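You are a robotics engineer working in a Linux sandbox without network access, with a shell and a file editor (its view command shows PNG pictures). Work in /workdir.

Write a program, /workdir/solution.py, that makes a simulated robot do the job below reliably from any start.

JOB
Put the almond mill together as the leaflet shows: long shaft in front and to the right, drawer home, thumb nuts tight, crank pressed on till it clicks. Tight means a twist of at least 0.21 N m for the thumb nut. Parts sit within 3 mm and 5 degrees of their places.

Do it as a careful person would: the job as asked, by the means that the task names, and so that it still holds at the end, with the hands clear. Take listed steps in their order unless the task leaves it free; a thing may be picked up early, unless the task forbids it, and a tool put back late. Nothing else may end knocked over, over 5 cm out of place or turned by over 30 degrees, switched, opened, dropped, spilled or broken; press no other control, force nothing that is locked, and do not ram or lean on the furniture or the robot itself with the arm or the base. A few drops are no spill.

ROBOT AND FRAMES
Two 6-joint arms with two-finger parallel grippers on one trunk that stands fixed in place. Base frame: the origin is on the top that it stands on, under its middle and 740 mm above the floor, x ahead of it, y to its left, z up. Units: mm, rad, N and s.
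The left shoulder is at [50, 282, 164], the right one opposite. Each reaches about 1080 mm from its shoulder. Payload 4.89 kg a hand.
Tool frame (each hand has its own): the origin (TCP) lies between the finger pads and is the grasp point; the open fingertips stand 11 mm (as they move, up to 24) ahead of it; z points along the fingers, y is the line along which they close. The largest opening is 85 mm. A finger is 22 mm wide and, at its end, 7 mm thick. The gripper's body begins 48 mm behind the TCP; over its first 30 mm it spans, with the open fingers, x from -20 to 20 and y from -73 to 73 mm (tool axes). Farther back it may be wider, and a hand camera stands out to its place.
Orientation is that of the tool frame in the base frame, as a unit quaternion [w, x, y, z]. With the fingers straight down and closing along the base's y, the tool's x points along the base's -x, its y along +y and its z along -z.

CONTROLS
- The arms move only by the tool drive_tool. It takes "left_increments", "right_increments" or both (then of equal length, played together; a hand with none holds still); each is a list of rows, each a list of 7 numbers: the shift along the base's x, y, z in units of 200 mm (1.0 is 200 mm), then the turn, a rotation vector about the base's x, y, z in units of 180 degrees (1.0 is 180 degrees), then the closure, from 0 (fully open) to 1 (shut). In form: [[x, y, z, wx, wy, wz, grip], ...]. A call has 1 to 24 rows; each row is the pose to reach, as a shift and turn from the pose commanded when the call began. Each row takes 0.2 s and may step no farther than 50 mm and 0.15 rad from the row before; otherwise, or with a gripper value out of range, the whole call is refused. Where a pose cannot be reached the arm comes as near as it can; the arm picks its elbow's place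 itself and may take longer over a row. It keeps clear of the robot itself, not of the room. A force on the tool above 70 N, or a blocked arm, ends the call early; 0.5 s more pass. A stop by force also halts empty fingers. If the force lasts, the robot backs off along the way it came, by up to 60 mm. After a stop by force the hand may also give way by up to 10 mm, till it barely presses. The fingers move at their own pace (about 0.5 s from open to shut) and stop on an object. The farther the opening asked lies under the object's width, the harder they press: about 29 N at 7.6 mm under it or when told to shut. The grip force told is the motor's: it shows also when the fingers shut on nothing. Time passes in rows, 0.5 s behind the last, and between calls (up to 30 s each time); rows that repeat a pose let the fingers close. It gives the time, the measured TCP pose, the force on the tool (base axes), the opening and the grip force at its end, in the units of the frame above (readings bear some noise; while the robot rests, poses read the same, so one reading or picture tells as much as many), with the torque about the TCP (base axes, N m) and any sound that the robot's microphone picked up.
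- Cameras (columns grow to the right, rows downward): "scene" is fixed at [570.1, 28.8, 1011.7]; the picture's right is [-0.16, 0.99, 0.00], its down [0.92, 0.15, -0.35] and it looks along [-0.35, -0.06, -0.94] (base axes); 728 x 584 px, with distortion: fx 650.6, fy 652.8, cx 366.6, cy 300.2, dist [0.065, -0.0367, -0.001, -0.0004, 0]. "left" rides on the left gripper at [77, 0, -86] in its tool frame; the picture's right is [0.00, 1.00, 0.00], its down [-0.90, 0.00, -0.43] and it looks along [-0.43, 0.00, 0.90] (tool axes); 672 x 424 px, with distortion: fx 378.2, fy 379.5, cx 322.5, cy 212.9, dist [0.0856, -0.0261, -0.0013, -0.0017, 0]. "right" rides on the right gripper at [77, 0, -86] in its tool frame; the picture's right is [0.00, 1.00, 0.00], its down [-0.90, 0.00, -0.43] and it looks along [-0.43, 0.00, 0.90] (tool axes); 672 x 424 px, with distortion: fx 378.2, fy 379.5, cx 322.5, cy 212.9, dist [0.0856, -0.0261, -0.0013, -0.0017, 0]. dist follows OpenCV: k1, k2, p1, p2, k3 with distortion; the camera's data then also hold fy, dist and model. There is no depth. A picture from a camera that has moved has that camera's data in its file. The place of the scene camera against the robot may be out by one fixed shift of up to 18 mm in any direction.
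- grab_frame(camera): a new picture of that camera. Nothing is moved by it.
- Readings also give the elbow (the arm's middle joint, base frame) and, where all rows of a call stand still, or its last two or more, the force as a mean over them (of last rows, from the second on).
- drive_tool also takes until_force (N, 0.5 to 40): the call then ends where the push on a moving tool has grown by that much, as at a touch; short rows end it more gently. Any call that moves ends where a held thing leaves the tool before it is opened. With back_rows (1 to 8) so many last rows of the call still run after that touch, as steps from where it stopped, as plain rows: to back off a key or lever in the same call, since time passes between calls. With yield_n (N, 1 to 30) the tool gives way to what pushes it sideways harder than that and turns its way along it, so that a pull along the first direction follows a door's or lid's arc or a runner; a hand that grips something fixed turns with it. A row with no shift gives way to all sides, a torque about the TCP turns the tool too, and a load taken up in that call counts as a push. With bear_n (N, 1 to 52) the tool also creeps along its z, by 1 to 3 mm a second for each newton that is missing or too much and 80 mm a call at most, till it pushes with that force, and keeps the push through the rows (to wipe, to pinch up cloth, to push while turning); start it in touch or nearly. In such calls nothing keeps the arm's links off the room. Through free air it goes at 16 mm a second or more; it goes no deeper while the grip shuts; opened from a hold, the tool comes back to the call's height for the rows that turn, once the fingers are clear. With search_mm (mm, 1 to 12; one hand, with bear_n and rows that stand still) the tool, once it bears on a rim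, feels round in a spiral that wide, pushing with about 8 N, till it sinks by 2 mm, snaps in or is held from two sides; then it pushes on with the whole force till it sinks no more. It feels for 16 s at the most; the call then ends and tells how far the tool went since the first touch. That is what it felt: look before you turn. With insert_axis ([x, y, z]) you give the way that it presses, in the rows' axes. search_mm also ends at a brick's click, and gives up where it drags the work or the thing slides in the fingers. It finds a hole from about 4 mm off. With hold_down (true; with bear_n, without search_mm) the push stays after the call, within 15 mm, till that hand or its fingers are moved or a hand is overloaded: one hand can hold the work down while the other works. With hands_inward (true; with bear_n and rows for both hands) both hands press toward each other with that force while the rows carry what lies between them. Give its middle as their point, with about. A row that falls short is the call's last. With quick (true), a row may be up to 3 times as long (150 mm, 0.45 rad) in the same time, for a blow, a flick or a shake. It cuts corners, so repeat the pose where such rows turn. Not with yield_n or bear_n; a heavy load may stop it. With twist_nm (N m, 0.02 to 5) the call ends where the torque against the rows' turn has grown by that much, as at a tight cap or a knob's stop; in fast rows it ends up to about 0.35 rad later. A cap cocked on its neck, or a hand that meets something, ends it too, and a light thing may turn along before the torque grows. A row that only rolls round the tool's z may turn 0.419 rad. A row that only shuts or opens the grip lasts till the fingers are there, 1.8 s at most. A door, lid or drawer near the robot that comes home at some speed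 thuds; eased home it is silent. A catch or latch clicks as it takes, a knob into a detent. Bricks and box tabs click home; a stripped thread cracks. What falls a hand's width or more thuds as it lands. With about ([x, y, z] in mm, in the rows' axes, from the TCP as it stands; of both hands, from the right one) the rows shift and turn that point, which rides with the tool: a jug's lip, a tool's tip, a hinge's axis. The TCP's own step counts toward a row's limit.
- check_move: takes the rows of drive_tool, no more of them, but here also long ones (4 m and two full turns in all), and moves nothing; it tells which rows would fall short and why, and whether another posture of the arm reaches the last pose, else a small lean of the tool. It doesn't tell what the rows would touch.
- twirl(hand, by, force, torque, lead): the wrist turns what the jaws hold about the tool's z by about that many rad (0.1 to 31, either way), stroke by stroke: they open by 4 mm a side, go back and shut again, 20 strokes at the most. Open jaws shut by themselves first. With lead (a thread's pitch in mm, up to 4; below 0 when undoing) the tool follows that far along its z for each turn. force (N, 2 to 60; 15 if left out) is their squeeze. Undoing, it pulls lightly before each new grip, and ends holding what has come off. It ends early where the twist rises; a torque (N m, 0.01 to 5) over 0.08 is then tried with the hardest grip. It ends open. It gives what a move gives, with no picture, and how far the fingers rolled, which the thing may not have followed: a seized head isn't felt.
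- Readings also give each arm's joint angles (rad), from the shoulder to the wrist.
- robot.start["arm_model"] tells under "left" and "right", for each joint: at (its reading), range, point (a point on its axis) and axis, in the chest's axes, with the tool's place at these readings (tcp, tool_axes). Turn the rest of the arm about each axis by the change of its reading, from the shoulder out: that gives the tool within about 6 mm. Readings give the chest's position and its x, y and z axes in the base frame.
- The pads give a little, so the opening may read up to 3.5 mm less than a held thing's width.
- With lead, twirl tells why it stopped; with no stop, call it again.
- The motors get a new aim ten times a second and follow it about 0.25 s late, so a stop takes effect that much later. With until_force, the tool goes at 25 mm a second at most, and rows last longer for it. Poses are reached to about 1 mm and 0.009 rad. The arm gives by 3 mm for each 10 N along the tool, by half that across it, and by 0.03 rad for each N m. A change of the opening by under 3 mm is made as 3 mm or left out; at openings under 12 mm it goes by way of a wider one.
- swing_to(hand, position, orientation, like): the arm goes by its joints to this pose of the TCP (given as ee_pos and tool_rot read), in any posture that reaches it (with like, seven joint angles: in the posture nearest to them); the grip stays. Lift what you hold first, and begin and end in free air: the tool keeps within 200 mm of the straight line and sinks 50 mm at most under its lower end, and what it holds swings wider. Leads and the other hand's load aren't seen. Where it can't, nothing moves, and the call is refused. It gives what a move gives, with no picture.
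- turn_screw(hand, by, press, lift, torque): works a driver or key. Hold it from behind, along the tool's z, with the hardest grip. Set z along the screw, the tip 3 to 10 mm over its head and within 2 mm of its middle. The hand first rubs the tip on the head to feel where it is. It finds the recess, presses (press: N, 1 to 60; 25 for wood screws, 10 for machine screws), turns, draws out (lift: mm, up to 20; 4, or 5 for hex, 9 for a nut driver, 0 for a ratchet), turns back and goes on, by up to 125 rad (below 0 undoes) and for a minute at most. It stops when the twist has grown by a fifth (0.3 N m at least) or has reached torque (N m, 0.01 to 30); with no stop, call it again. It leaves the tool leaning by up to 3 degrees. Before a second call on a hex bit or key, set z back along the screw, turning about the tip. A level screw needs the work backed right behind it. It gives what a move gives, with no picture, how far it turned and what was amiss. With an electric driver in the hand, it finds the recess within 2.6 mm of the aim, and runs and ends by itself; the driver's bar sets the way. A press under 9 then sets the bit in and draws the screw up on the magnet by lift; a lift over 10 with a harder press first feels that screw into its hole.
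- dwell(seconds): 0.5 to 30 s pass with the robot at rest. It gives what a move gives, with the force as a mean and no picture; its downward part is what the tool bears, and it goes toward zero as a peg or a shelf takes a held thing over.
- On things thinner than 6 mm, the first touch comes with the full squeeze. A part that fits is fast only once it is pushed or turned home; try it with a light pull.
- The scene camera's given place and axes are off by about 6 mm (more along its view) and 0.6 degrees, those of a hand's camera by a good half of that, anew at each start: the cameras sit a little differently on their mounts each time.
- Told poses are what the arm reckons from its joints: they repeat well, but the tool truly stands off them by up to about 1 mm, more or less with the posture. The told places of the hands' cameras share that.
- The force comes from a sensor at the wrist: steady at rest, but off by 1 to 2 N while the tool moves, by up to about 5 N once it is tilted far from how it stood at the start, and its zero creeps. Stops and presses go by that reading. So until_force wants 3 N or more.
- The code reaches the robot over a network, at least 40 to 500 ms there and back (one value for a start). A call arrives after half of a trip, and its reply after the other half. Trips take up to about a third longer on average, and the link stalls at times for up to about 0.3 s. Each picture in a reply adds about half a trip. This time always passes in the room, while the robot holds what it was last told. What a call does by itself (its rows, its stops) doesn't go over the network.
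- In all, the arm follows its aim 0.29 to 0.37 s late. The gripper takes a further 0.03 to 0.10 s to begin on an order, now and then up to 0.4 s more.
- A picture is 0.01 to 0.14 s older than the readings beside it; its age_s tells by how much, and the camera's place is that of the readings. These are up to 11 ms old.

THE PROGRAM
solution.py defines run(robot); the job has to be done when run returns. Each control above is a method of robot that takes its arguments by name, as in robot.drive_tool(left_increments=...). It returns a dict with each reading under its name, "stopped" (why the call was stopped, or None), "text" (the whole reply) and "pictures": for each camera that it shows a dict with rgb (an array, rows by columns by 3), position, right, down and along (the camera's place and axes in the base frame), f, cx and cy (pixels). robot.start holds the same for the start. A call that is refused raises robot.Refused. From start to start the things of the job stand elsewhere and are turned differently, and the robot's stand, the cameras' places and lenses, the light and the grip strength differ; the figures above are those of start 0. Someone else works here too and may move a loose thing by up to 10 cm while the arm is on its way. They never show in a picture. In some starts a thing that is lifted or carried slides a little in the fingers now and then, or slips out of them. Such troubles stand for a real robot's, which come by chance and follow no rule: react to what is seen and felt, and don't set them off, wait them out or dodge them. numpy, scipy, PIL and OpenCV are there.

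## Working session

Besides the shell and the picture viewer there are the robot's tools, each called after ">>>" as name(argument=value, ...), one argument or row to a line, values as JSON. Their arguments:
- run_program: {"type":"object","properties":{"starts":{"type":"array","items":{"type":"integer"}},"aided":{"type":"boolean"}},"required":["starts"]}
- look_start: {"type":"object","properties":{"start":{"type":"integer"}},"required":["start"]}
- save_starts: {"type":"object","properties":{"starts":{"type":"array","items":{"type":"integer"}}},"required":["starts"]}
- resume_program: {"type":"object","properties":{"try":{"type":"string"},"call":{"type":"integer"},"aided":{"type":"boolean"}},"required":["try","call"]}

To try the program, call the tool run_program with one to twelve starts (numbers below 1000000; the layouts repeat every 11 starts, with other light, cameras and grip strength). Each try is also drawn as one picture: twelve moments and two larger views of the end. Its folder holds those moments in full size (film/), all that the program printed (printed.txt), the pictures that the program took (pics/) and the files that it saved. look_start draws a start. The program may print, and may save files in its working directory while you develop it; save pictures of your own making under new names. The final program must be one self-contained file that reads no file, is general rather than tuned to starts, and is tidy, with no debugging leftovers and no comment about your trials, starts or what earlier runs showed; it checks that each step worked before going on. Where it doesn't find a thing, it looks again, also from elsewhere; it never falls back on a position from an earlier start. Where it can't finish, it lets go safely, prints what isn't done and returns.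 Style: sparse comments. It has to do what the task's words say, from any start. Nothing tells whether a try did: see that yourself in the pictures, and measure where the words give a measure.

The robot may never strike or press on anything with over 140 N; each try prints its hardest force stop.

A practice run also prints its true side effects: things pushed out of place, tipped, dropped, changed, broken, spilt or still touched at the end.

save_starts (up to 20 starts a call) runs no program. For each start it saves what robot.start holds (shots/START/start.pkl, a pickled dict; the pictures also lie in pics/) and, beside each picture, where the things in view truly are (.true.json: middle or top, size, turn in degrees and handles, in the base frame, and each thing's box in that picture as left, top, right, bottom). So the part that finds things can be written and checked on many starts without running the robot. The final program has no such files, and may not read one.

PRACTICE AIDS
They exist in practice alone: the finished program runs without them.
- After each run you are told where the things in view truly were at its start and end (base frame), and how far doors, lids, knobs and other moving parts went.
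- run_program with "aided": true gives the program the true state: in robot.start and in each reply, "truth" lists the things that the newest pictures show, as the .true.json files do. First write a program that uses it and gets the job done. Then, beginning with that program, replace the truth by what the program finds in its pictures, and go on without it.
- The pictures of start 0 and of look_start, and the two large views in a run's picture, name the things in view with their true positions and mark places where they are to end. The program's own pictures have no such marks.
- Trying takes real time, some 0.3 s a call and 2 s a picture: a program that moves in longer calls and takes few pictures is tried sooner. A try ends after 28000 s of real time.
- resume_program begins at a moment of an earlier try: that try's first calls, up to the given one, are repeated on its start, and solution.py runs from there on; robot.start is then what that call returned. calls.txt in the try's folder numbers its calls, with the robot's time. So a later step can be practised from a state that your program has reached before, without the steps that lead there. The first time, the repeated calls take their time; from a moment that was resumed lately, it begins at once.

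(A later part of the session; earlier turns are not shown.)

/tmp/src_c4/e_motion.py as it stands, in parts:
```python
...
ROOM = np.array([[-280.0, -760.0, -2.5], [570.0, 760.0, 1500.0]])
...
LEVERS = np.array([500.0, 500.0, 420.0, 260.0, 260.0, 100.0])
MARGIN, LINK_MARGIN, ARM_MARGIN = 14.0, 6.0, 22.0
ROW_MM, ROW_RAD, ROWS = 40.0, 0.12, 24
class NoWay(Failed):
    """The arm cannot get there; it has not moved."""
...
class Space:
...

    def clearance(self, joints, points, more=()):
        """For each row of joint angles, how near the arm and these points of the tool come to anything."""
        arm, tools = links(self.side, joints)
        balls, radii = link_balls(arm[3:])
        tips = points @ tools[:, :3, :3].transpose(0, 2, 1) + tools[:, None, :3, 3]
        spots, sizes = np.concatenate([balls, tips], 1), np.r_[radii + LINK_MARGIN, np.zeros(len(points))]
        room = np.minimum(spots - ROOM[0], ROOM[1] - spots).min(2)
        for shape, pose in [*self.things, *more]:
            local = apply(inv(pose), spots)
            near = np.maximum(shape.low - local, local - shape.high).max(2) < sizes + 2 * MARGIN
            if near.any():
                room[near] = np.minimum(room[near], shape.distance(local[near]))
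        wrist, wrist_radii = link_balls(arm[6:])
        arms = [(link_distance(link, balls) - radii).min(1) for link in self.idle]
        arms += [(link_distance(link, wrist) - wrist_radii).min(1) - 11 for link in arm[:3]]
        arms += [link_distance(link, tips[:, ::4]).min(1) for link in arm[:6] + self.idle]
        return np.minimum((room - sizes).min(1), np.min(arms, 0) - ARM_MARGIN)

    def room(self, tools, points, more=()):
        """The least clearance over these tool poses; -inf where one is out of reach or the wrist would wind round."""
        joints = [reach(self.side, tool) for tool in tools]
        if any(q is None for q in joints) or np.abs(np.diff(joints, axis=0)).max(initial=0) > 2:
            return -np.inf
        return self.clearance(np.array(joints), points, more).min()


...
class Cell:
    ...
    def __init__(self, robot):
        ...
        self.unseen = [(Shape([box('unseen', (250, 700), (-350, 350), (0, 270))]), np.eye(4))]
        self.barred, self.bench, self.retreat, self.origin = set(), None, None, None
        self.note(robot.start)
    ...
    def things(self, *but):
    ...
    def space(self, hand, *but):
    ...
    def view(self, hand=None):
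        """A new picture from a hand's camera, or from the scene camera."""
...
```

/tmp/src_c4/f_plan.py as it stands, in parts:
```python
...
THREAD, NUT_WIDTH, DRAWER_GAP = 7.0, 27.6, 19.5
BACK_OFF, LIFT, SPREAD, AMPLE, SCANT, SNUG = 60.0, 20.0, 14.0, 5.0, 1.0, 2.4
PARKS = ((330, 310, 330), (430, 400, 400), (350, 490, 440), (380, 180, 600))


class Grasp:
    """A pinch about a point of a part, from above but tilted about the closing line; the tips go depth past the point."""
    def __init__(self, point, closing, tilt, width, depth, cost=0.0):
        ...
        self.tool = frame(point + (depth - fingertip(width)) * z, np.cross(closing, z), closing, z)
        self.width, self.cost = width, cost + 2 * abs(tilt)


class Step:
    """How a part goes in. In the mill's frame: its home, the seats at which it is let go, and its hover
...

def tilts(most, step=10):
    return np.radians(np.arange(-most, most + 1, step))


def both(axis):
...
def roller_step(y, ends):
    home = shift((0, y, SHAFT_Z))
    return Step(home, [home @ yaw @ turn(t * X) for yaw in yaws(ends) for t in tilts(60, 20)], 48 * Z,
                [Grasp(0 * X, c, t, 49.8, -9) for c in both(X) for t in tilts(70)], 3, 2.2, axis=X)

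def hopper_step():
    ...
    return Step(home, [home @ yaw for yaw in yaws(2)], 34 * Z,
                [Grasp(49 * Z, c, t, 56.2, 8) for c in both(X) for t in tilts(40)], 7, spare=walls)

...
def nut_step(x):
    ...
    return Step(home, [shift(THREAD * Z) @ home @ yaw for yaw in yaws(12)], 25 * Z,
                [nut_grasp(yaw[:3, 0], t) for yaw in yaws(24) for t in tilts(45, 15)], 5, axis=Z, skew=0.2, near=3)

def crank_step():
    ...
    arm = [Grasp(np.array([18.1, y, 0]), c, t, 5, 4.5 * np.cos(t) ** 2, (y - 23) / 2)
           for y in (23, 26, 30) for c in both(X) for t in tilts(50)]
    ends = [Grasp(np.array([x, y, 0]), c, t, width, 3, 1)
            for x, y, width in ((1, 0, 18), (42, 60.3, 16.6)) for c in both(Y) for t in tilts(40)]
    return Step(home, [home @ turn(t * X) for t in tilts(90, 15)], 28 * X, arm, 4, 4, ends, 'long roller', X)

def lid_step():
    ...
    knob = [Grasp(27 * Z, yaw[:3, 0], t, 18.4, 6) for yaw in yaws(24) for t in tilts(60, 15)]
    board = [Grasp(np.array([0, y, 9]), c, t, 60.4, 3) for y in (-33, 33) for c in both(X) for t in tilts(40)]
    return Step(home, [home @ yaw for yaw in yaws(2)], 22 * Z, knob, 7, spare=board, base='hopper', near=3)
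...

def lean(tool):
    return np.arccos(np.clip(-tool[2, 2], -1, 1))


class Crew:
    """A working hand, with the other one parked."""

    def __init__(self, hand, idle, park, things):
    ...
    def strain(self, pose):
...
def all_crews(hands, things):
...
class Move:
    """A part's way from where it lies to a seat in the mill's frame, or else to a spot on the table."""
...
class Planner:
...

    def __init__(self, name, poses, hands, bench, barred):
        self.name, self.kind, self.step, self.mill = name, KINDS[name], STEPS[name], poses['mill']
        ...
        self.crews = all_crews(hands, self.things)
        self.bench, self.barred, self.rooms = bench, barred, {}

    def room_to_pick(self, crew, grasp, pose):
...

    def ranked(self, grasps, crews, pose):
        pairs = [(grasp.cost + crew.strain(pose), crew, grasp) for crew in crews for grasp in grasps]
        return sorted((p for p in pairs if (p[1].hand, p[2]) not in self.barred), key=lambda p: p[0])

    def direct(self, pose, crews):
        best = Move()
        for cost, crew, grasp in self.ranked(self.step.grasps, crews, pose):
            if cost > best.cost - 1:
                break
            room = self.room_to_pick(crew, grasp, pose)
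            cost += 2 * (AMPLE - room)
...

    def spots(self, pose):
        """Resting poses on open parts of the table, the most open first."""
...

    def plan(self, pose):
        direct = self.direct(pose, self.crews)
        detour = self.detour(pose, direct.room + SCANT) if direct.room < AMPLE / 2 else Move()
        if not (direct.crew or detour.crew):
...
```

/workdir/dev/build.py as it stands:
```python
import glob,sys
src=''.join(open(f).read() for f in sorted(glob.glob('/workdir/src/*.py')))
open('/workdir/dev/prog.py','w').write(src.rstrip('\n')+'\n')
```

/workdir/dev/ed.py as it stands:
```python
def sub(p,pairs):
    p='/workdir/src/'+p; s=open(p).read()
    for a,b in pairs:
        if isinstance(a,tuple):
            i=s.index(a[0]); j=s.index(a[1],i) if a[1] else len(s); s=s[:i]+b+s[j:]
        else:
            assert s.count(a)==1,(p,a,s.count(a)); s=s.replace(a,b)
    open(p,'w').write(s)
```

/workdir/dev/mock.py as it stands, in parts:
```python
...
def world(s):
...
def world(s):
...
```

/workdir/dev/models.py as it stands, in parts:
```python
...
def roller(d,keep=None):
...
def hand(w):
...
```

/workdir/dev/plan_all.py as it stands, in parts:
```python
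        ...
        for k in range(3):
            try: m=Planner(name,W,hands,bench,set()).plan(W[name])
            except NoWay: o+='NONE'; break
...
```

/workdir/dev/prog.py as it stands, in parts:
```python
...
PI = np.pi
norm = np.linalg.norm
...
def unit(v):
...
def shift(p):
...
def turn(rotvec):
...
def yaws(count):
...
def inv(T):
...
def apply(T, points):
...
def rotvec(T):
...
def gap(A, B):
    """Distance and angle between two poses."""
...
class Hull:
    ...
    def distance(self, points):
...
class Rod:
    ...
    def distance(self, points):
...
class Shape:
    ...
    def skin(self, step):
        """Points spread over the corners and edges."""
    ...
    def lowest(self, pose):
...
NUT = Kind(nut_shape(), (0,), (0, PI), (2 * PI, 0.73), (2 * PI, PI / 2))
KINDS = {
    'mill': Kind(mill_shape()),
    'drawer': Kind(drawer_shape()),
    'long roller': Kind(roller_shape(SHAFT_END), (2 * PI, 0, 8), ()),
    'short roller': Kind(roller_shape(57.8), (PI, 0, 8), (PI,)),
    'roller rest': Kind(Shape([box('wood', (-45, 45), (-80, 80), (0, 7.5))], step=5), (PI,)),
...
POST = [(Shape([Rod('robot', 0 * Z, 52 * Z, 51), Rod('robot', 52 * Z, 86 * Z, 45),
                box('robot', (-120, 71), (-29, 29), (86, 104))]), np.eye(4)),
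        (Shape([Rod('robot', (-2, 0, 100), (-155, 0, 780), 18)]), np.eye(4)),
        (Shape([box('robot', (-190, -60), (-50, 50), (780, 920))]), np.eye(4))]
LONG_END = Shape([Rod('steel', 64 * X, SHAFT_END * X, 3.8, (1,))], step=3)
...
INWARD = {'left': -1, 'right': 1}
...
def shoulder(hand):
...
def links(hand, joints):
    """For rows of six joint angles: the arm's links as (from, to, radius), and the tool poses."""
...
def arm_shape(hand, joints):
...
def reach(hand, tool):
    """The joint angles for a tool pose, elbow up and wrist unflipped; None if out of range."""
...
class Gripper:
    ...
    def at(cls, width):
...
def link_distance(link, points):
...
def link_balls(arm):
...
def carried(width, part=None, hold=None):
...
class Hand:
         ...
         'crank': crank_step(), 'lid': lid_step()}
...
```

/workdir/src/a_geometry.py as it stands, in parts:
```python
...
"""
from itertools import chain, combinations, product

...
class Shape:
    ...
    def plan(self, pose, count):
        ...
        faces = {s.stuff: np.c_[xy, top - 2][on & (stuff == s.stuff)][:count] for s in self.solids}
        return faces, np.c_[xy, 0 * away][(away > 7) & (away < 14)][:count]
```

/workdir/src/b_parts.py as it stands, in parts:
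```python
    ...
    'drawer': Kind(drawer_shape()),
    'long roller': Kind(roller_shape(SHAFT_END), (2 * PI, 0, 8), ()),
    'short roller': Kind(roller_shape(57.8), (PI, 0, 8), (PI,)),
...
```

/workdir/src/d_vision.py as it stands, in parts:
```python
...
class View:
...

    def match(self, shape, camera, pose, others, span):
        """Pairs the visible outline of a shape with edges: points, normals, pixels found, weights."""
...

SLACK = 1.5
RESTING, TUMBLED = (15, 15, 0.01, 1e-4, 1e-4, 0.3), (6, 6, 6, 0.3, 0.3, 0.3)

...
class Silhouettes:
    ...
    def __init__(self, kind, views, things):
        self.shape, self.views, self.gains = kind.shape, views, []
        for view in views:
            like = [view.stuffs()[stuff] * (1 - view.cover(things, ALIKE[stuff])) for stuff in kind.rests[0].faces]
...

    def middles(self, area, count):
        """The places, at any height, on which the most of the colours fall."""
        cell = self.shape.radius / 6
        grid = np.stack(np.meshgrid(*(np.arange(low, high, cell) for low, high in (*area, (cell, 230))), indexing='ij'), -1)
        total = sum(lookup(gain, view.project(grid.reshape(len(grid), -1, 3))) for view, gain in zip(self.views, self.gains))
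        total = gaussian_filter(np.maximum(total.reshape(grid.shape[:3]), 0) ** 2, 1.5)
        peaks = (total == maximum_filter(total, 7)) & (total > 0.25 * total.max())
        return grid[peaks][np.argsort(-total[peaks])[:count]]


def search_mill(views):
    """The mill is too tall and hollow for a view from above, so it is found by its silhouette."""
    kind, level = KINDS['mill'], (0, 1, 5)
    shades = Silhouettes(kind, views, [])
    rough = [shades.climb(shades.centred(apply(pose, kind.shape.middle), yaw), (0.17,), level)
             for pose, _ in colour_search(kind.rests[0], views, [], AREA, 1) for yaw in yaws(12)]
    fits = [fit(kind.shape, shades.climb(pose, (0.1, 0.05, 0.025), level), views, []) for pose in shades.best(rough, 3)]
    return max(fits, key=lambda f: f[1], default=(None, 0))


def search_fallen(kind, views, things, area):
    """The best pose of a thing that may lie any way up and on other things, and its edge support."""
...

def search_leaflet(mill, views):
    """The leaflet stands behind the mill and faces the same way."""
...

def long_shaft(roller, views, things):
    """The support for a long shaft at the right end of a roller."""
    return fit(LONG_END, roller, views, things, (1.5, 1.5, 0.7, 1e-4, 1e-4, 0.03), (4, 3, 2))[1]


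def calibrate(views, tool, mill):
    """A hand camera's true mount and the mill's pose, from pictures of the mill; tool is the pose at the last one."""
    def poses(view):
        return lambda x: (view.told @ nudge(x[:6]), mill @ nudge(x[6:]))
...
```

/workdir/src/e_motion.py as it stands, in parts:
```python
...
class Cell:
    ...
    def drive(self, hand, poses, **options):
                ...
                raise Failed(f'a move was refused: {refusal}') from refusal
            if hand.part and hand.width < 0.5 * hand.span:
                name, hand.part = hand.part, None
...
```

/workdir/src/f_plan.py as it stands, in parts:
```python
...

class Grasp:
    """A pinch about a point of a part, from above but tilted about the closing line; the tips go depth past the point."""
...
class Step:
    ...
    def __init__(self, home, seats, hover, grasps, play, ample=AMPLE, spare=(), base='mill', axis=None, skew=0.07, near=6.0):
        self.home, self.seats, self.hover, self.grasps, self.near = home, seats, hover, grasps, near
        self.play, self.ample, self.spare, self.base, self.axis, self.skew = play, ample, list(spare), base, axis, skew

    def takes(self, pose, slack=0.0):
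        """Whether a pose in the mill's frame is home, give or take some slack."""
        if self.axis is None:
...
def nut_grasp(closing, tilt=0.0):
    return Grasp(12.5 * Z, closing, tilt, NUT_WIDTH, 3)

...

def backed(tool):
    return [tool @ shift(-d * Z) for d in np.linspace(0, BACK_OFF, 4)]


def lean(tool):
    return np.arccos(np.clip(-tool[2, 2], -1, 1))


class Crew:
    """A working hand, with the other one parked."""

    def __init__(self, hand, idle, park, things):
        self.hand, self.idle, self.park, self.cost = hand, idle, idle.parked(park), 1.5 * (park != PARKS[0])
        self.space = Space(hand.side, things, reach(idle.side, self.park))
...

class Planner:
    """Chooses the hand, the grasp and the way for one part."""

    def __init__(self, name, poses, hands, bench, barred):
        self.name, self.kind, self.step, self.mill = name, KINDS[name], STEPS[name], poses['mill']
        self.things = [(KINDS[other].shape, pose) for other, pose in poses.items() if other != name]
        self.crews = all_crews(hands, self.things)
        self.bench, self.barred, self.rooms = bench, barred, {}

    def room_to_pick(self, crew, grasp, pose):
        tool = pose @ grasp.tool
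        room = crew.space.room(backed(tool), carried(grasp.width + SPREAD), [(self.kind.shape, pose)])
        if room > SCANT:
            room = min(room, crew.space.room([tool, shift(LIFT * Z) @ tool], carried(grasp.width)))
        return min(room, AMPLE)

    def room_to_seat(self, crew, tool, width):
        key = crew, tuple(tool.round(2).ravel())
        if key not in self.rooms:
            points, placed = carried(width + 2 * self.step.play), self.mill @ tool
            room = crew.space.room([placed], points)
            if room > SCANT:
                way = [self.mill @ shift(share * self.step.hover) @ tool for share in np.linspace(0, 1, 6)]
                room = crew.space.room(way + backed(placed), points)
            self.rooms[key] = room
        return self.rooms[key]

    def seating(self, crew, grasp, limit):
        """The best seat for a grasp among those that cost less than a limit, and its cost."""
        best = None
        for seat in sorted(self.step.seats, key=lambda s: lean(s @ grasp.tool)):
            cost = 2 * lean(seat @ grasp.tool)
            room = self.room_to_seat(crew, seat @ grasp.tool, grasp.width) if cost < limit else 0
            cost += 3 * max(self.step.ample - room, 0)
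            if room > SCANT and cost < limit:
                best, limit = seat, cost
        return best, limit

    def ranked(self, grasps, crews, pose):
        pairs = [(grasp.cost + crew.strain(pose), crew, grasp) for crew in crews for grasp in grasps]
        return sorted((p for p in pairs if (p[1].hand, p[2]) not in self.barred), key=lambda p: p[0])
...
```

```bash
cd /workdir/dev; python3 - <<'EOF'
from ed import sub
sub('d_vision.py',[("SLACK = 1.5\n","SLACK = 0.6\n"),
("""        self.shape, self.views, self.gains = kind.shape, views, []
""","""        self.shape, self.views, self.things, self.gains = kind.shape, views, things, []
"""),
(("    def middles(self","def search_mill"),'''    def middles(self, area, count):
        """The places, on the table or on other things, where the colours stand out most."""
        cell = self.shape.radius / 5
        grid = np.stack(np.meshgrid(*(np.arange(low, high, cell) for low, high in (*area, (cell, 230))), indexing='ij'), -1)
        total = sum(lookup(gain, view.project(grid.reshape(len(grid), -1, 3))) for view, gain in zip(self.views, self.gains))
        total = np.maximum(total.reshape(grid.shape[:3]), 0) ** 2
        total = gaussian_filter(total, 1.3) - gaussian_filter(total, 5)
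        peaks = (total == maximum_filter(total, 5)) & (total > 0.05)
        places = grid[peaks][np.argsort(-total[peaks])]
        return places[np.abs(above(places, self.things)) < self.shape.radius][:count]


def above(points, things):
    """How far points are from the table or the nearest of these things."""
    return np.min([points[:, 2]] + [shape.distance(apply(inv(pose), points)) for shape, pose in things], axis=0)


'''),
(("def search_fallen","def search_leaflet"),'''def search_fallen(kind, views, things, area, guesses):
    """The best pose of a thing that may lie any way up and on other things, and its edge support."""
    found = [search(kind.shape, rest, views, things, area) for rest in kind.rests]
    if max(support for _, support in found) < 0.75:
        shades = Silhouettes(kind, views, things)
        ways = [yaw @ turn(tilt * axis) for yaw in yaws(12) for axis in (X, Y) for tilt in np.arange(-2, 3) * PI / 4]
        poses = [shades.centred(middle, way) for middle in shades.middles(area, 3) for way in ways]
        for count, sizes in ((30, (0.3,)), (12, (0.2, 0.1))):
            poses = [shades.climb(pose, sizes) for pose in shades.best(poses, count)]
        for guess in poses + guesses + [pose for pose, _ in found if pose is not None]:
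            pose, support = fit(kind.shape, guess, views, things, TUMBLED, (9, 5, 4, 3, 2, 2), slack=SLACK)
            if -4 < above(apply(pose, kind.points), things).min() < 8 and shades.gain(pose) > 0:
                found.append((pose, 0.85 * support))
    return max(found, key=lambda f: f[1])


'''),
(("def long_shaft","def calibrate"),'''def long_shaft(roller, views, things):
    """The support for a long shaft at the right end of a roller."""
    if above(apply(roller, LONG_END.corners), things).min() < -3:
        return 0
    return fit(LONG_END, roller, views, things, (1.5, 1.5, 0.7, 1e-4, 1e-4, 0.03), (4, 3, 2), slack=SLACK)[1]


'''),
])
sub('e_motion.py',[("MARGIN, LINK_MARGIN, ARM_MARGIN = 14.0, 6.0, 22.0","MARGIN, ARM_MARGIN = 14.0, 22.0"),
(("    def clearance(self","    def room(self"),'''    def clearance(self, joints, points, more=()):
        """For each row of joint angles, how near the arm and these points of the tool come to anything.

        The links are known less well than the tool, so their distances count for less.
        """
        arm, tools = links(self.side, joints)
        balls, radii = link_balls(arm[3:])
        tips = points @ tools[:, :3, :3].transpose(0, 2, 1) + tools[:, None, :3, 3]
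        spots, sizes = np.concatenate([balls, tips], 1), np.r_[radii, np.zeros(len(points))]
        room = np.minimum(spots - ROOM[0], ROOM[1] - spots).min(2)
        for shape, pose in [*self.things, *more]:
            local = apply(inv(pose), spots)
            near = np.maximum(shape.low - local, local - shape.high).max(2) < sizes + 3 * MARGIN
            if near.any():
                room[near] = np.minimum(room[near], shape.distance(local[near]))
        upper, flange, tool = (part.min(1) for part in np.split(room - sizes, [len(link_balls(arm[3:8])[1]), len(radii)], 1))
        wrist, wrist_radii = link_balls(arm[6:])
        arms = [(link_distance(link, balls) - radii).min(1) for link in self.idle]
        arms += [(link_distance(link, wrist) - wrist_radii).min(1) - 11 for link in arm[:3]]
        arms += [link_distance(link, tips[:, ::4]).min(1) for link in arm[:6]]
        arms += [link_distance(link, tips[:, ::4]).min(1) - 8 for link in self.idle]
        return np.min([np.maximum(upper - 18, upper / 3 - 3), flange - 6, tool, np.min(arms, 0) - ARM_MARGIN], axis=0)

'''),
("self.barred, self.bench, self.retreat, self.origin = set(), None, None, None","self.tried, self.bench, self.retreat, self.origin = [], None, None, None"),
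])
sub('f_plan.py',[
("        self.width, self.cost = width, cost + 2 * abs(tilt)\n","        self.width, self.cost = width, cost\n"),
("BACK_OFF, LIFT, SPREAD, AMPLE, SCANT, SNUG = 60.0, 20.0, 14.0, 5.0, 1.0, 2.4\n","BACK_OFF, LIFT, SPREAD, AMPLE, SCANT, SNUG = 60.0, 20.0, 14.0, 5.0, 1.0, 2.4\nPICK_LEAN, LAY_LEAN = np.radians((76, 50))\n"),
("""def tilts(most, step=10):
    return np.radians(np.arange(-most, most + 1, step))
""","""def tilts(most=180, step=10):
    return np.radians(np.arange(-most, min(most + 1, 180), step))
"""),
("for t in tilts(60, 20)], 48 * Z,","for t in tilts(step=20)], 48 * Z,"),
("for c in both(X) for t in tilts(70)], 3, 2.2, axis=X)","for c in both(X) for t in tilts()], 3, 2.2, axis=X)"),
("[Grasp(49 * Z, c, t, 56.2, 8) for c in both(X) for t in tilts(40)]","[Grasp(49 * Z, c, t, 56.2, 8) for c in both(X) for t in tilts(60)]"),
("for yaw in yaws(24) for t in tilts(45, 15)], 5, axis=Z","for yaw in yaws(24) for t in tilts(step=15)], 5, axis=Z"),
("for y in (23, 26, 30) for c in both(X) for t in tilts(50)]","for y in (23, 26, 30) for c in both(X) for t in tilts()]"),
("for c in both(Y) for t in tilts(40)]\n    return Step(home, [home @ turn(t * X) for t in tilts(90, 15)]","for c in both(Y) for t in tilts()]\n    return Step(home, [home @ turn(t * X) for t in tilts(step=15)]"),
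("for y in (-33, 33) for c in both(X) for t in tilts(40)]","for y in (-33, 33) for c in both(X) for t in tilts()]"),
("""def lean(tool):
    return np.arccos(np.clip(-tool[2, 2], -1, 1))
""","""def lean(tool):
    return np.arccos(np.clip(-tool[2, 2], -1, 1))


def tipping(pose):
    return PI - lean(pose)
"""),
("def __init__(self, name, poses, hands, bench, barred):","def __init__(self, name, poses, hands, bench, tried):"),
("self.bench, self.barred, self.rooms = bench, barred, {}","self.bench, self.tried, self.rooms, self.easy = bench, tried, {}, {}"),
(("    def ranked(self","    def direct"),'''    def ranked(self, grasps, crews, pose):
        """Pairs of crew and grasp, the cheapest first; grasps like those that were tried here before cost more."""
        tried = [(hand, tool) for hand, at, tool in self.tried if gap(at, pose)[0] < 10]
        tools = [(grasp, pose @ grasp.tool) for grasp in grasps if lean(pose @ grasp.tool) < PICK_LEAN]
        pairs = [(grasp.cost + 2 * lean(tool) + crew.strain(pose) +
                  6 * sum(hand is crew.hand and gap(tool, other)[1] < 0.6 for hand, other in tried), crew, grasp)
                 for crew in crews for grasp, tool in tools]
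        return sorted(pairs, key=lambda p: p[0])

'''),
(("    def spots(self","    def plan(self"),'''    def places(self):
        """Open parts of the table, the most open first."""
        grid = np.array(list(product(*(np.arange(low, high + 1, 20) for low, high in self.bench), [10])), float)
        room = np.min([shape.distance(apply(inv(at), grid)) for shape, at in self.things + POST] +
                      [norm((grid - shoulder(side))[:, :2], axis=1) - 150 for side in INWARD], axis=0)
        chosen = []
        for k in np.argsort(-room):
            if room[k] > self.kind.shape.radius and all(norm(grid[k] - c) > 50 for c in chosen):
                chosen.append(grid[k])
        return chosen[:10]

    def spots(self, rest, tool, places):
        """Poses on the table for a part with the tool at some pose in its frame, tipped from a rest as far as the hand needs."""
        way = turn(unit(np.cross((rest @ tool)[:3, 2], -Z)) * max(lean(rest @ tool) - LAY_LEAN, 0)) @ rest
        way = shift(-np.r_[apply(way, self.kind.shape.middle)[:2], self.kind.shape.lowest(way)]) @ way
        return [shift(place * (1, 1, 0)) @ yaw @ way for place in places for yaw in yaws(8)]

    def goes_in(self, spot):
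        key = tuple(spot.round(1).ravel())
        if key not in self.easy:
            self.easy[key] = self.direct(spot, self.crews[:2]).room > AMPLE / 2 + 0.3
        return self.easy[key]

    def landing(self, crew, grasp, pose, places, room):
        """A spot from which the part goes in easily, or where it at least lies more upright, and what that costs."""
        for rest in (np.eye(4), pose):
            spots = self.spots(rest, grasp.tool, sorted(places, key=lambda place: crew.strain(shift(place))))
            tipped = lean(rest @ grasp.tool) > LAY_LEAN + 0.01
            if not spots or (tipped and tipping(spots[0]) > tipping(pose) - 1):
                continue
            for spot in spots:
                if self.room_to_pick(crew, grasp, spot) > room and (tipped or self.goes_in(spot)):
                    return spot, 4 * tipping(spot) * tipped
        return None, np.inf

    def detour(self, pose, least):
        """A move with more than the least room, to a better spot on the table."""
        best, places = Move(), self.places()
        for cost, crew, grasp in self.ranked(self.step.grasps + self.step.spare, self.crews, pose):
            if cost > best.cost - 1:
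                break
            room = self.room_to_pick(crew, grasp, pose)
            cost += 2 * (AMPLE - room)
            if room > least and cost < best.cost:
                spot, extra = self.landing(crew, grasp, pose, places, min(room - 0.5, AMPLE / 2))
                if cost + extra < best.cost:
                    best = Move(cost + extra, room, crew, grasp, spot=spot)
        return best

'''),
("detour = self.detour(pose, direct.room + SCANT) if direct.room < AMPLE / 2 else Move()","detour = self.detour(pose, direct.room + SCANT) if direct.room < 2 else Move()"),
])
EOF
python3 build.py; sed -i 's/bench,set()/bench,[]/' plan_all.py; (OMP_NUM_THREADS=1 python3 plan_all.py "[0,1,2,3,4]" > /tmp/o1.txt 2>&1 &  OMP_NUM_THREADS=1 python3 plan_all.py "[5,6,7,8,9,10]" > /tmp/o2.txt 2>&1; wait); cat /tmp/o1.txt /tmp/o2.txt
```

```text
0 dr r0.0 r5.0 t0 s0 1s | lo l0.0 r5.0 t20 s0 0s | sh l0.0 r4.1 t50 s10 0s | ho r0.0 r5.0 t10 s10 0s | fi l0.0 r5.0 t0 s0 0s | se l0.0 r5.0 t0 s0 0s | cr l0.0 r5.0 t10 s40 1s | li r0.0 r5.0 t0 s0 0s
1 dr l0.0 r5.0 t0 s0 0s | lo r0.0 r5.0 t30 s10 0s | sh r0.0 r5.0 t0 s0 0s | ho l0.0 r5.0 t0 s0 0s | fi r0.0 r5.0 t15 s15 0s | se r0.0 r5.0 t0 s0 0s | cr r0.0 r3.1 t40 s70 5s | li l0.0 r5.0 t15 s15 0s
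2 dr l0.0 r5.0 t0 s0 0s | lo r0.0 r5.0 t10 s10 0s | sh r0.0 r5.0 t0 s0 0s | ho l0.0 r5.0 t0 s0 0s | fi r0.0 r5.0 t15 s15 1s | se r0.0 r5.0 t0 s0 0s | cr r0.0 r3.1 t40 s70 5s | li l0.0 r5.0 t30 s30 1s
3 dr r0.0 r5.0 t0 s0 1s | lo l0.0 r5.0 t20 s0 0s | sh l0.0 r5.0 t40 s0 0s | ho r0.0 r5.0 t0 s0 0s | fi r0.0 r5.0 t15 s15 1s | se l0.0 r5.0 t0 s0 0s | cr l0.0 r5.0 t0 s30 0s | li r0.0 r5.0 t15 s15 0s
4 dr l0.0 r5.0 t0 s0 1s | lo r0.0 r5.0 t20 s0 0s | sh r0.0 r5.0 t0 s0 0s | ho l0.0 r5.0 t10 s10 0s | fi r0.0 r5.0 t0 s0 0s | se r0.0 r5.0 t0 s0 0s | cr r0.0 r4.6 t30 s60 5s | li l0.0 r5.0 t30 s30 0s
5 dr l0.0 r5.0 t0 s0 0s | lo r0.0 r5.0 t10 s10 0s | sh r0.0 r5.0 t0 s0 0s | ho l0.0 r5.0 t10 s10 0s | fi r0.0 r5.0 t0 s0 0s | se r0.0 r5.0 t15 s15 0s | cr r0.0 r4.9 t30 ->[  20. -214.] r0.0 r4.6 t30 s0 5s | li l0.0 r5.0 t15 s15 0s
6 dr l0.0 r5.0 t0 s0 0s | lo r0.0 r5.0 t10 s10 0s | sh r0.0 r5.0 t0 s0 0s | ho l0.0 r5.0 t0 s0 0s | fi r0.0 r5.0 t15 s15 1s | se r0.0 r5.0 t0 s0 0s | cr r0.0 r3.8 t40 s5 4s | li l0.0 r5.0 t30 s30 1s
7 dr l0.0 r5.0 t10 s10 1s | lo r0.0 r5.0 t10 s10 0s | sh r0.0 r5.0 t0 s0 0s | ho l0.0 r5.0 t0 s0 0s | fi r0.0 r5.0 t15 s15 1s | se r0.0 r5.0 t0 s0 0s | cr l3 r4.6 t30 s0 1s | li l0.0 r5.0 t30 s30 1s
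8 dr l0.0 r5.0 t0 s0 0s | lo r0.0 r5.0 t0 s0 0s | sh r0.0 r5.0 t0 s0 0s | ho l0.0 r5.0 t0 s0 0s | fi r0.0 r5.0 t15 s15 0s | se r0.0 r5.0 t0 s0 0s | cr l3 r4.6 t30 s0 1s | li l0.0 r5.0 t30 s30 1s
9 dr l0.0 r4.4 t0 s0 1s | lo r0.0 r5.0 t10 s10 0s | sh r0.0 r5.0 t0 s0 0s | ho l0.0 r5.0 t0 s0 0s | fi r0.0 r5.0 t15 s15 0s | se r0.0 r5.0 t15 s15 1s | cr l3 r4.3 t40 s5 4s | li l0.0 r5.0 t30 s30 1s
10 dr l0.0 r5.0 t0 s0 0s | lo r0.0 r5.0 t10 s10 0s | sh r0.0 r5.0 t0 s0 0s | ho l0.0 r5.0 t0 s0 0s | fi r0.0 r5.0 t15 s15 0s | se r0.0 r5.0 t0 s0 0s | cr r0.0 r3.1 t40 s70 4s | li l0.0 r5.0 t30 s30 0s
```

```bash
cd /workdir/dev; cat > plan_rand.py <<'EOF'
import sys; sys.path.insert(0,'/workdir/dev')
from mock import *
import prog,time
hands=[Hand(s) for s in INWARD]
def desc(m):
    return f"{m.crew.hand.side[0]} r{m.room:.1f} t{np.degrees(lean(m.pose@m.grasp.tool)):.0f}"+(f" s{np.degrees(lean(m.seat@m.grasp.tool)):.0f}" if m.seat is not None else f" ->{m.spot[:2,3].round()} tip{np.degrees(tipping(m.spot)):.0f}")
def stage(s,name):
    W=world(s); P=np.array([W[n][:2,3] for n in STEPS]); bench=np.c_[P.min(0)+35,P.max(0)-25]
    for n,step in STEPS.items():
        if n==name: break
        W[n]=W['mill']@step.home@(turn(-PI/2*X) if n=='crank' else np.eye(4))
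    return W,bench
def solve(name,W,bench):
    o=''
    for k in range(4):
        try: m=Planner(name,W,hands,bench,[]).plan(W[name]); m.pose=W[name]
        except NoWay: return False,o+'NONE'
        o+=desc(m)+' '
        if m.seat is not None: return True,o
        W[name]=m.spot
        if name.endswith('nut') and .1<tipping(m.spot)<3:
            r=NUT.rests[2 if tipping(m.spot)<1.27 else 3].pose; z=m.spot[:3,2]
            W[name]=shift(m.spot[:3,3]*(1,1,0))@turn((np.arctan2(z[1],z[0])+PI/2)*Z)@r
    return False,o+'LOOP'
def moved(W,name,rng,rests):
    kind=KINDS[name]; others=[(KINDS[n].shape,p) for n,p in W.items() if n!=name and not('roller' in name and n=='roller rest')]+POST+[(arm_shape(s,np.array([0,0,1.5,1.5,1.5,0])),np.eye(4)) for s in INWARD]
    if 'roller' in name: others.append((KINDS['roller rest'].shape,W['roller rest']))
    for _ in range(300):
        a=rng.uniform(0,2*PI); d=rng.uniform(30,100)
        rest=kind.rests[rng.integers(len(kind.rests)) if rests else 0].pose if 'roller' not in name else kind.rests[1].pose
        pose=shift(W[name][:3,3]*(1,1,0)+d*np.array([np.cos(a),np.sin(a),0]))@turn(rng.uniform(-PI,PI)*Z if rests else rotvec(W[name])+rng.normal(0,.2)*Z)@rest
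        P=apply(pose,kind.shape.skin(6))
        if P[:,0].min()>-50 and min(sh.distance(apply(inv(p),P)).min() for sh,p in others)>8: return pose
if __name__=='__main__':
    rng=np.random.default_rng(int(sys.argv[1])); rests=int(sys.argv[2]); names=eval(sys.argv[4]) if len(sys.argv)>4 else list(STEPS); T0=time.time(); n=0; bad=0
    while time.time()-T0<float(sys.argv[3]):
        s=int(rng.integers(11)); name=names[n%len(names)]; W,bench=stage(s,name); pose=moved(W,name,rng,rests); n+=1
        if pose is None: continue
        W[name]=pose; t=time.time(); ok,o=solve(name,W,bench); bad+=not ok
        if not ok or time.time()-t>12 or len(sys.argv)>5: print(s,name,pose[:2,3].round(),round(np.degrees(np.arctan2(pose[1,0],pose[0,0]))),'tip',round(np.degrees(tipping(pose))),o,'%.0fs'%(time.time()-t),flush=True)
    print('cases',n,'bad',bad)
EOF
(OMP_NUM_THREADS=1 python3 plan_rand.py 1 0 240 > /tmp/o1.txt 2>&1 &  OMP_NUM_THREADS=1 python3 plan_rand.py 2 1 240 > /tmp/o2.txt 2>&1; wait); cat /tmp/o1.txt /tmp/o2.txt
```

```text
Still running in the background as job /tmp/bash_jobs.1000/75bae4a1693f (pid 5452).
```

```bash
cat /tmp/o1.txt /tmp/o2.txt; ps aux | grep plan_rand | head -3
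```

```text
7 first nut [ 78. -21.] 5 tip 0 l r4.8 t45 s45  34s
10 drawer [ 36. 166.] -54 tip 0 NONE 21s
0 short roller [-23. 312.] 76 tip 0 NONE 4s
7 second nut [ 92. -39.] -14 tip 0 NONE 71s
cases 159 bad 3
5 first nut [ 182. -129.] 32 tip 180 NONE 77s
2 first nut [ 100. -151.] 44 tip 90 l r5.0 t30 s60  18s
7 first nut [ 75. -29.] -41 tip 42 NONE 47s
agent     5584  0.0  0.0   4320  2664 ?        S    06:01   0:00 grep plan_rand
```

```bash
pkill -f plan_rand; cd /workdir/dev; cat > /tmp/t4.py <<'EOF'
import sys; sys.path.insert(0,'/workdir/dev')
from plan_rand import *
from replay import nearest
import collections
class J: pass
for s,name,xy,yaw,z in ((4,'drawer',(85,202),-61,0),(10,'drawer',(36,166),-54,0),(0,'short roller',(-23,312),76,22)):
    W,bench=stage(s,name); pose=shift((*xy,z))@turn(np.radians(yaw)*Z); W[name]=pose
    P=Planner(name,W,hands,bench,[]); j=J(); j.poses=W; st=STEPS[name]; res=[]
    for cost,crew,g in P.ranked(st.grasps+st.spare,P.crews[:2],pose):
        r=P.room_to_pick(crew,g,pose); res.append((r,crew,g))
    res.sort(key=lambda r:-r[0]); print(s,name,'reachable',sum(np.isfinite(r[0]) for r in res),'of',len(res),'places',len(P.places()),bench.round().tolist())
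    for r,crew,g in res[:5]:
        if np.isfinite(r):
            q=reach(crew.hand.side,pose@g.tool); print('  ',round(r,1),crew.hand.side,g in st.spare,g.tool[:3,3].round(),round(np.degrees(lean(pose@g.tool))),q.round(2),nearest(j,crew.hand,q,carried(g.width+SPREAD)))
EOF
OMP_NUM_THREADS=1 python3 /tmp/t4.py
```

```text
4 drawer reachable 202 of 252 places 0 [[43.0, 225.0], [-195.0, 268.0]]
   5.0 left True [39. -3. 51.] 15 [ 1.13 -0.28  2.67  2.37  1.83 -1.51] [(6.7, 'tool[11.  8. 21.]', 'drawer'), (29.0, 'tool[ 14.  63. -67.]', 'mill'), (41.5, 'wrist', 'own2')]
   5.0 left True [39. -3. 51.] 15 [ 1.13 -0.28  2.67  2.37  1.83  1.63] [(6.7, 'tool[-11.  -8.  21.]', 'drawer'), (29.0, 'tool[-14. -63. -67.]', 'mill'), (41.5, 'wrist', 'own2')]
   5.0 left False [ 3. 50. 51.] 15 [ 0.67 -0.41  2.65  2.    1.67 -0.38] [(6.8, 'tool[-11.  -8.  21.]', 'drawer'), (13.2, 'tool[-14.  36. -22.]', 'hopper'), (23.1, 'tool', 'own2')]
   5.0 left False [ 3. 50. 51.] 15 [ 0.67 -0.41  2.65  2.    1.67  2.76] [(6.8, 'tool[11.  8. 21.]', 'drawer'), (13.2, 'tool[ 14. -36. -22.]', 'hopper'), (17.0, 'tool[ 101.   14. -104.]', 'mill')]
   5.0 left True [ 3. 50. 51.] 15 [ 0.67 -0.41  2.65  2.    1.67 -0.38] [(6.8, 'tool[-11.  -8.  21.]', 'drawer'), (13.2, 'tool[-14.  36. -22.]', 'hopper'), (23.1, 'tool', 'own2')]
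10 drawer reachable 210 of 252 places 0 [[87.0, 284.0], [-187.0, 246.0]]
   5.0 left True [39.  0. 52.] 0 [ 1.09 -0.3   2.65  2.35  1.57 -1.43] [(6.7, 'tool[-11.  -8.  16.]', 'drawer'), (47.3, 'wrist', 'own2'), (48.1, 'wrist', 'own1')]
   5.0 left True [39.  0. 52.] 0 [ 1.09 -0.3   2.65  2.35  1.57  1.71] [(6.7, 'tool[11.  8. 21.]', 'drawer'), (45.6, 'tool[ 101.  -14. -104.]', 'post1'), (47.3, 'wrist', 'own2')]
   5.0 left True [-39.  -3.  51.] 15 [ 1.44 -0.34  2.66  2.19  1.8   2.08] [(6.7, 'tool[-11.   8.  21.]', 'drawer'), (45.4, 'wrist', 'own1'), (47.6, 'wrist', 'own2')]
   5.0 left True [-39.  -3.  51.] 15 [ 1.44 -0.34  2.66  2.19  1.8  -1.06] [(6.7, 'tool[11. -8. 21.]', 'drawer'), (45.4, 'wrist', 'own1'), (47.6, 'wrist', 'own2')]
   5.0 left True [39. -3. 51.] 15 [ 1.32 -0.15  2.55  2.3   1.81 -1.19] [(6.7, 'tool[-11.  -8.  21.]', 'drawer'), (35.8, 'tool[-14.  63. -67.]', 'post0'), (39.9, 'tool[ -62.   22. -150.]', 'post1')]
0 short roller reachable 43 of 60 places 5 [[69.0, 295.0], [-238.0, 248.0]]
   -10.6 left False [ 0. 19. 23.] 40 [ 2.35 -0.28  2.73  2.05  2.16  2.23] [(-21.8, 'link3', 'kerb'), (5.5, 'tool', 'own0'), (5.7, 'tool[  4. -32.  18.]', 'short roller')]
   -10.6 left False [ 0. 19. 23.] 40 [ 2.35 -0.28  2.73  2.05  2.16 -0.91] [(-21.8, 'link3', 'kerb'), (5.5, 'tool', 'own0'), (5.7, 'tool[-4. 32. 18.]', 'short roller')]
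   -12.0 left False [ 0. 15. 26.] 30 [ 2.18 -0.52  2.8   2.08  2.06  1.98] [(-13.8, 'link3', 'kerb'), (-12.0, 'wrist', 'own1'), (-2.8, 'wrist', 'own2')]
   -12.0 left False [ 0. 15. 26.] 30 [ 2.18 -0.52  2.8   2.08  2.06 -1.16] [(-13.8, 'link3', 'kerb'), (-12.0, 'wrist', 'own1'), (-2.8, 'wrist', 'own2')]
   -52.7 left False [ 0. 23. 19.] 50 [ 2.46 -0.07  2.66  1.96  2.23  2.44] [(-22.0, 'link3', 'kerb'), (5.7, 'tool[-4. 32. 18.]', 'short roller'), (7.1, 'tool', 'own0')]
```

```bash
cd /workdir/dev; python3 - <<'EOF'
from ed import sub
sub('a_geometry.py',[("from itertools import chain, combinations, product","from itertools import chain, combinations, islice, product"),
("""        return faces, np.c_[xy, 0 * away][(away > 7) & (away < 14)][:count]

""","""        return faces, np.c_[xy, 0 * away][(away > 7) & (away < 14)][:count]


def nearness(points, things, limit):
    \"\"\"How far points are from the nearest of these posed shapes, up to a limit.\"\"\"
    room = np.zeros(points.shape[:-1]) + limit
    for shape, pose in things:
        local = apply(inv(pose), points)
        near = np.maximum(shape.low - local, local - shape.high).max(-1) < room
        if near.any():
            room[near] = np.minimum(room[near], shape.distance(local[near]))
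    return room


def above(points, things):
    \"\"\"How far points are from the table or a thing.\"\"\"
    return nearness(points, things, points[..., 2])

""")])
sub('b_parts.py',[("Kind(roller_shape(SHAFT_END), (2 * PI, 0, 8), ())","Kind(roller_shape(SHAFT_END))")])
sub('d_vision.py',[(("def above(points","def search_mill"),""),
("""    def match(self, shape, camera, pose, others, span):""","""    def shows(self, shape, pose, things):
        match = self.match(shape, self.camera, pose, self.blockers + things, 2)
        return match is not None and len(match[0]) > 24

    def match(self, shape, camera, pose, others, span):""")])
sub('e_motion.py',[(("        room = np.minimum(spots - ROOM[0]","        upper, flange"),"""        limit = np.minimum(np.minimum(spots - ROOM[0], ROOM[1] - spots).min(2), sizes + 3 * MARGIN)
        room = nearness(spots, [*self.things, *more], limit)
"""),
("            if hand.part and hand.width < 0.5 * hand.span:","            if hand.part and (hand.width < 0.5 * hand.span or 'left the tool' in str(self.reply['stopped'])):"),
])
sub('f_plan.py',[
("""        self.play, self.ample, self.spare, self.base, self.axis, self.skew = play, ample, list(spare), base, axis, skew
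""","""        self.play, self.ample, self.spare, self.base, self.axis, self.skew = play, ample, list(spare), base, axis, skew
        for grasp in grasps:
            grasp.seats = sorted((s for s in seats if lean(s @ grasp.tool) < SEAT_LEAN), key=lambda s: lean(s @ grasp.tool))
"""),
("PICK_LEAN, LAY_LEAN = np.radians((76, 50))","PICK_LEAN, LAY_LEAN, SEAT_LEAN = np.radians((76, 50, 91))"),
(("def backed(tool):","class Crew"),""),
("class Grasp:",'''def backed(tool):
    return [tool @ shift(-d * Z) for d in np.linspace(0, BACK_OFF, 4)]


def lean(tool):
    return np.arccos(np.clip(-tool[2, 2], -1, 1))


def tipping(pose):
    return PI - lean(pose)


class Grasp:'''),
("        self.width, self.cost = width, cost\n","        self.width, self.cost, self.seats = width, cost, []\n"),
("    return Grasp(12.5 * Z, closing, tilt, NUT_WIDTH, 3)","    return Grasp((12.5 if abs(tilt) < 2 else 8.5) * Z, closing, tilt, NUT_WIDTH, 3)"),
(("class Planner:",None),'''class Planner:
    """Chooses the hand, the grasp and the way for one part."""

    def __init__(self, name, poses, hands, tried):
        self.name, self.kind, self.step, self.mill = name, KINDS[name], STEPS[name], poses['mill']
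        self.things = [(KINDS[other].shape, pose) for other, pose in poses.items() if other != name]
        self.crews, self.tried, self.known = all_crews(hands, self.things), tried, {}

    def once(self, question, pose, *details):
        """The answer to a question about a pose, worked out only once."""
        key = question, (pose.round(2) + 0.0).tobytes(), details
        if key not in self.known:
            self.known[key] = question(pose, *details)
        return self.known[key]

    def room_for_fingers(self, pose, grasp):
        points = apply(pose @ grasp.tool, carried(grasp.width + SPREAD))
        return nearness(points, self.things + POST + [(self.kind.shape, pose)], np.minimum(points[:, 2] - ROOM[0, 2], AMPLE)).min()

    def room_to_pick(self, pose, crew, grasp):
        tool, room = pose @ grasp.tool, self.once(self.room_for_fingers, pose, grasp)
        if room > SCANT:
            room = crew.space.room(backed(tool), carried(grasp.width + SPREAD), [(self.kind.shape, pose)])
        if room > SCANT:
            room = min(room, crew.space.room([tool, shift(LIFT * Z) @ tool], carried(grasp.width)))
        return min(room, AMPLE)

    def room_to_seat(self, tool, crew, width):
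        points, placed = carried(width + 2 * self.step.play), self.mill @ tool
        room = crew.space.room([placed], points)
        if room > SCANT:
            way = [self.mill @ shift(share * self.step.hover) @ tool for share in np.linspace(0, 1, 6)]
            room = crew.space.room(way + backed(placed), points)
        return room

    def seating(self, crew, grasp, limit):
        """The best seat for a grasp among those that cost less than a limit, and its cost."""
        best = None
        for seat in grasp.seats:
            cost = 2 * lean(seat @ grasp.tool)
            room = self.once(self.room_to_seat, seat @ grasp.tool, crew, grasp.width) if cost < limit else 0
            cost += 3 * max(self.step.ample - room, 0)
            if room > SCANT and cost < limit:
                best, limit = seat, cost
        return best, limit

    def ranked(self, pose, crews, grasps):
        """Pairs of crew and grasp, the cheapest first; grasps like those that were tried here before cost more."""
        tried = [(hand, tool) for hand, at, tool in self.tried if gap(at, pose)[0] < 10]
        tools = [(grasp, pose @ grasp.tool) for grasp in grasps if lean(pose @ grasp.tool) < PICK_LEAN]
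        pairs = [(grasp.cost + 2 * lean(tool) + crew.strain(pose) +
                  6 * sum(hand is crew.hand and gap(tool, other)[1] < 0.6 for hand, other in tried), crew, grasp)
                 for crew in crews for grasp, tool in tools]
        return sorted(pairs, key=lambda p: p[0])

    def direct(self, pose, crew_count=None):
        best = Move()
        for cost, crew, grasp in self.ranked(pose, self.crews[:crew_count], [g for g in self.step.grasps if g.seats]):
            if cost > best.cost - 1:
                break
            room = self.room_to_pick(pose, crew, grasp)
            cost += 2 * (AMPLE - room)
            seat, extra = self.seating(crew, grasp, best.cost - cost) if room > SCANT else (None, 0)
            if seat is not None:
                best = Move(cost + extra, room, crew, grasp, seat)
        return best

    def places(self, pose, hand):
        """Open parts of the table between the robot and the farthest part, those near a hand and a pose first."""
        farthest = max(at[0, 3] for shape, at in self.things if shape.radius < 200)
        grid = np.array(list(product(np.arange(20, farthest + 1, 15), np.arange(-330, 331, 15), [10])))
        room = nearness(grid, self.things + POST, np.min([norm((grid - shoulder(s))[:, :2], axis=1) for s in INWARD], axis=0) - 140)
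        far = norm(grid - pose[:3, 3], axis=1) + norm(grid - shoulder(hand.side), axis=1)
        chosen = []
        for k in np.argsort(far / 8 - np.minimum(room, 90)):
            if room[k] > 30 and all(norm(grid[k] - c) > 45 for c in chosen):
                chosen.append(grid[k] * (1, 1, 0))
        return chosen[:12]

    def is_free(self, spot):
        return nearness(apply(spot, self.kind.points), self.things + POST, 12).min() > 10

    def spots(self, rest, tool, places):
        """Free poses on the table for a part held at some tool pose, tipped from a rest as far as the hand needs it."""
        way = turn(unit(np.cross((rest @ tool)[:3, 2], -Z)) * max(lean(rest @ tool) - LAY_LEAN, 0)) @ rest
        way = shift(-np.r_[apply(way, self.kind.shape.middle)[:2], self.kind.shape.lowest(way)]) @ way
        spots = (shift(place) @ yaw @ way for place in places for yaw in yaws(8))
        return (spot for spot in spots if self.once(self.is_free, spot))

    def landing(self, pose, crew, grasp, room):
        """A spot from which the part goes in, or else where it lies more upright or more in the open, and its cost."""
        best, places = (None, np.inf), self.once(self.places, pose, crew.hand)
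        for rest in (np.eye(4), pose)[:1 + (tipping(pose) > 0.3)]:
            tipped = lean(rest @ grasp.tool) > LAY_LEAN + 0.01
            for spot in self.spots(rest, grasp.tool, places):
                if tipped and tipping(spot) > tipping(pose) - 1.3:
                    break
                if self.room_to_pick(spot, crew, grasp) > room:
                    if tipped or self.once(self.direct, spot, 2).room > AMPLE / 2:
                        return spot, 4 * tipping(spot) * tipped
                    best = best if best[0] is not None or gap(spot, pose)[0] < 30 else (spot, 15)
        return best

    def detour(self, pose, least):
        """A move with more than the least room, to a better spot on the table."""
        best, chances = Move(), 24
        for cost, crew, grasp in self.ranked(pose, self.crews, self.step.grasps + self.step.spare):
            if cost > best.cost - 1 or (best.crew and chances < 0):
                break
            room = self.room_to_pick(pose, crew, grasp)
            cost += 2 * (AMPLE - room)
            if room > least and cost < best.cost:
                spot, extra = self.landing(pose, crew, grasp, min(room - 0.5, AMPLE / 2))
                chances -= 1
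                if cost + extra < best.cost:
                    best = Move(cost + extra, room, crew, grasp, spot=spot)
        return best

    def plan(self, pose):
        direct = self.direct(pose)
        detour = self.detour(pose, direct.room + SCANT) if direct.room < 2 else Move()
        if not (direct.crew or detour.crew):
            raise NoWay(f'no hand has room to take the {self.name}')
        return min(direct, detour, key=lambda move: move.cost)


'''),
])
EOF
python3 build.py; sed -i 's/hands,bench,\[\]/hands,[]/' plan_all.py plan_rand.py; (OMP_NUM_THREADS=1 timeout 400 python3 plan_rand.py 1 0 200 > /tmp/o1.txt 2>&1 &  OMP_NUM_THREADS=1 timeout 400 python3 plan_rand.py 2 1 200 "['first nut','second nut','crank']" v > /tmp/o2.txt 2>&1; wait); cat /tmp/o1.txt /tmp/o2.txt
```

```text
Traceback (most recent call last):
  File "/workdir/dev/plan_rand.py", line 37, in <module>
    s=int(rng.integers(11)); name=names[n%len(names)]; W,bench=stage(s,name); pose=moved(W,name,rng,rests); n+=1
                                                                                   ~~~~~^^^^^^^^^^^^^^^^^^
  File "/workdir/dev/plan_rand.py", line 30, in moved
    rest=kind.rests[rng.integers(len(kind.rests)) if rests else 0].pose if 'roller' not in name else kind.rests[1].pose
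                                                                                                     ~~~~~~~~~~^^^
IndexError: list index out of range
9 first nut [104. -89.] -147 tip 180 r r5.0 t0 ->[  65. -150.] tip180 r r5.0 t0 ->[  20. -150.] tip180 r r5.0 t0 ->[  65. -150.] tip180 r r5.0 t0 ->[  20. -150.] tip180 LOOP 144s
3 second nut [294.  41.] -160 tip 42 l r5.0 t12 s30  0s
6 crank [ -35. -185.] 48 tip 180 r r5.0 t10 s5  1s
4 first nut [ 167. -131.] -113 tip 180 r r5.0 t0 ->[  95. -120.] tip180 r r4.0 t30 ->[  58. -191.] tip100 r r5.0 t21 s75  55s
cases 4 bad 1
```

```bash
cd /workdir/dev; python3 - <<'EOF'
from ed import sub
sub('f_plan.py',[(("    def landing(self",None),'''    def landing(self, pose, crew, grasp, room, choosy):
        """Another spot for a part; if choosy, one from which it goes in or where it lies much more upright."""
        for rest in (np.eye(4), pose)[:1 + (tipping(pose) > 0.3)]:
            tipped = lean(rest @ grasp.tool) > LAY_LEAN + 0.01
            for spot in self.spots(rest, grasp.tool, self.once(self.places, pose, crew.hand)):
                if tipped and tipping(spot) > tipping(pose) - 1.5:
                    break
                key = spot.round(1).tobytes()
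                if (key in self.hard if choosy else gap(spot, pose)[0] < 60) or self.room_to_pick(spot, crew, grasp) < room:
                    continue
                if tipped or not choosy or self.direct(spot, 2).room > AMPLE / 2:
                    return spot
                self.hard.add(key)
        return None

    def detour(self, pose, least, choosy):
        """A move with more than the least room, to a better spot on the table."""
        best = Move()
        for cost, crew, grasp in self.ranked(pose, self.crews, self.step.grasps + self.step.spare):
            if cost > best.cost - 1:
                break
            room = self.room_to_pick(pose, crew, grasp)
            cost += 2 * (AMPLE - room)
            if room > least and cost < best.cost:
                spot = self.landing(pose, crew, grasp, min(room, AMPLE / 2), choosy)
                best = best if spot is None else Move(cost, room, crew, grasp, spot=spot)
        return best

    def plan(self, pose):
        direct = self.direct(pose)
        move = self.detour(pose, direct.room + SCANT, True) if direct.room < 2 else direct
        move = move if move.crew else direct if direct.crew else self.detour(pose, SCANT, False)
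        if not move.crew:
            raise NoWay(f'no hand has room to take the {self.name}')
        return move


'''),
("self.crews, self.tried, self.known = all_crews(hands, self.things), tried, {}","self.crews, self.tried, self.known, self.hard = all_crews(hands, self.things), tried, {}, set()")])
EOF
python3 build.py; sed -i "s/else kind.rests\[1\].pose/else KINDS['short roller'].rests[1].pose/" plan_rand.py; (OMP_NUM_THREADS=1 timeout 400 python3 plan_rand.py 1 0 200 > /tmp/o1.txt 2>&1 &  OMP_NUM_THREADS=1 timeout 400 python3 plan_rand.py 2 1 200 "['first nut','second nut','crank']" v > /tmp/o2.txt 2>&1; wait); cat /tmp/o1.txt /tmp/o2.txt
```

```text
0 short roller [-23. 312.] 76 tip 0 NONE 5s
7 second nut [ 92. -39.] -14 tip 0 NONE 2s
5 crank [  10. -225.] -116 tip 0 r r4.6 t20 ->[  50. -165.] tip0 r r5.0 t20 s35  27s
cases 293 bad 2
9 first nut [104. -89.] -147 tip 180 r r2.8 t45 ->[ 117. -184.] tip85 r r5.0 t45 s45  60s
3 second nut [294.  41.] -160 tip 42 l r5.0 t12 s30  0s
6 crank [ -35. -185.] 48 tip 180 r r5.0 t10 s5  1s
4 first nut [ 167. -131.] -113 tip 180 l r2.8 t45 ->[177. 176.] tip85 l r5.0 t15 ->[178. 182.] tip90 l r5.0 t45 s45  30s
4 second nut [  24. -160.] -107 tip 180 r r2.8 t45 ->[  57. -193.] tip85 r r5.0 t45 s45  64s
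1 crank [ 103. -291.] 52 tip 0 r r4.3 t40 s5  0s
9 first nut [  75. -135.] 130 tip 90 r r5.0 t0 ->[  64. -158.] tip90 r r3.7 t33 s60  12s
6 second nut [  -6. -115.] 119 tip 180 r r2.8 t45 ->[  28. -135.] tip85 r r5.0 t30 s60  45s
cases 8 bad 0
```

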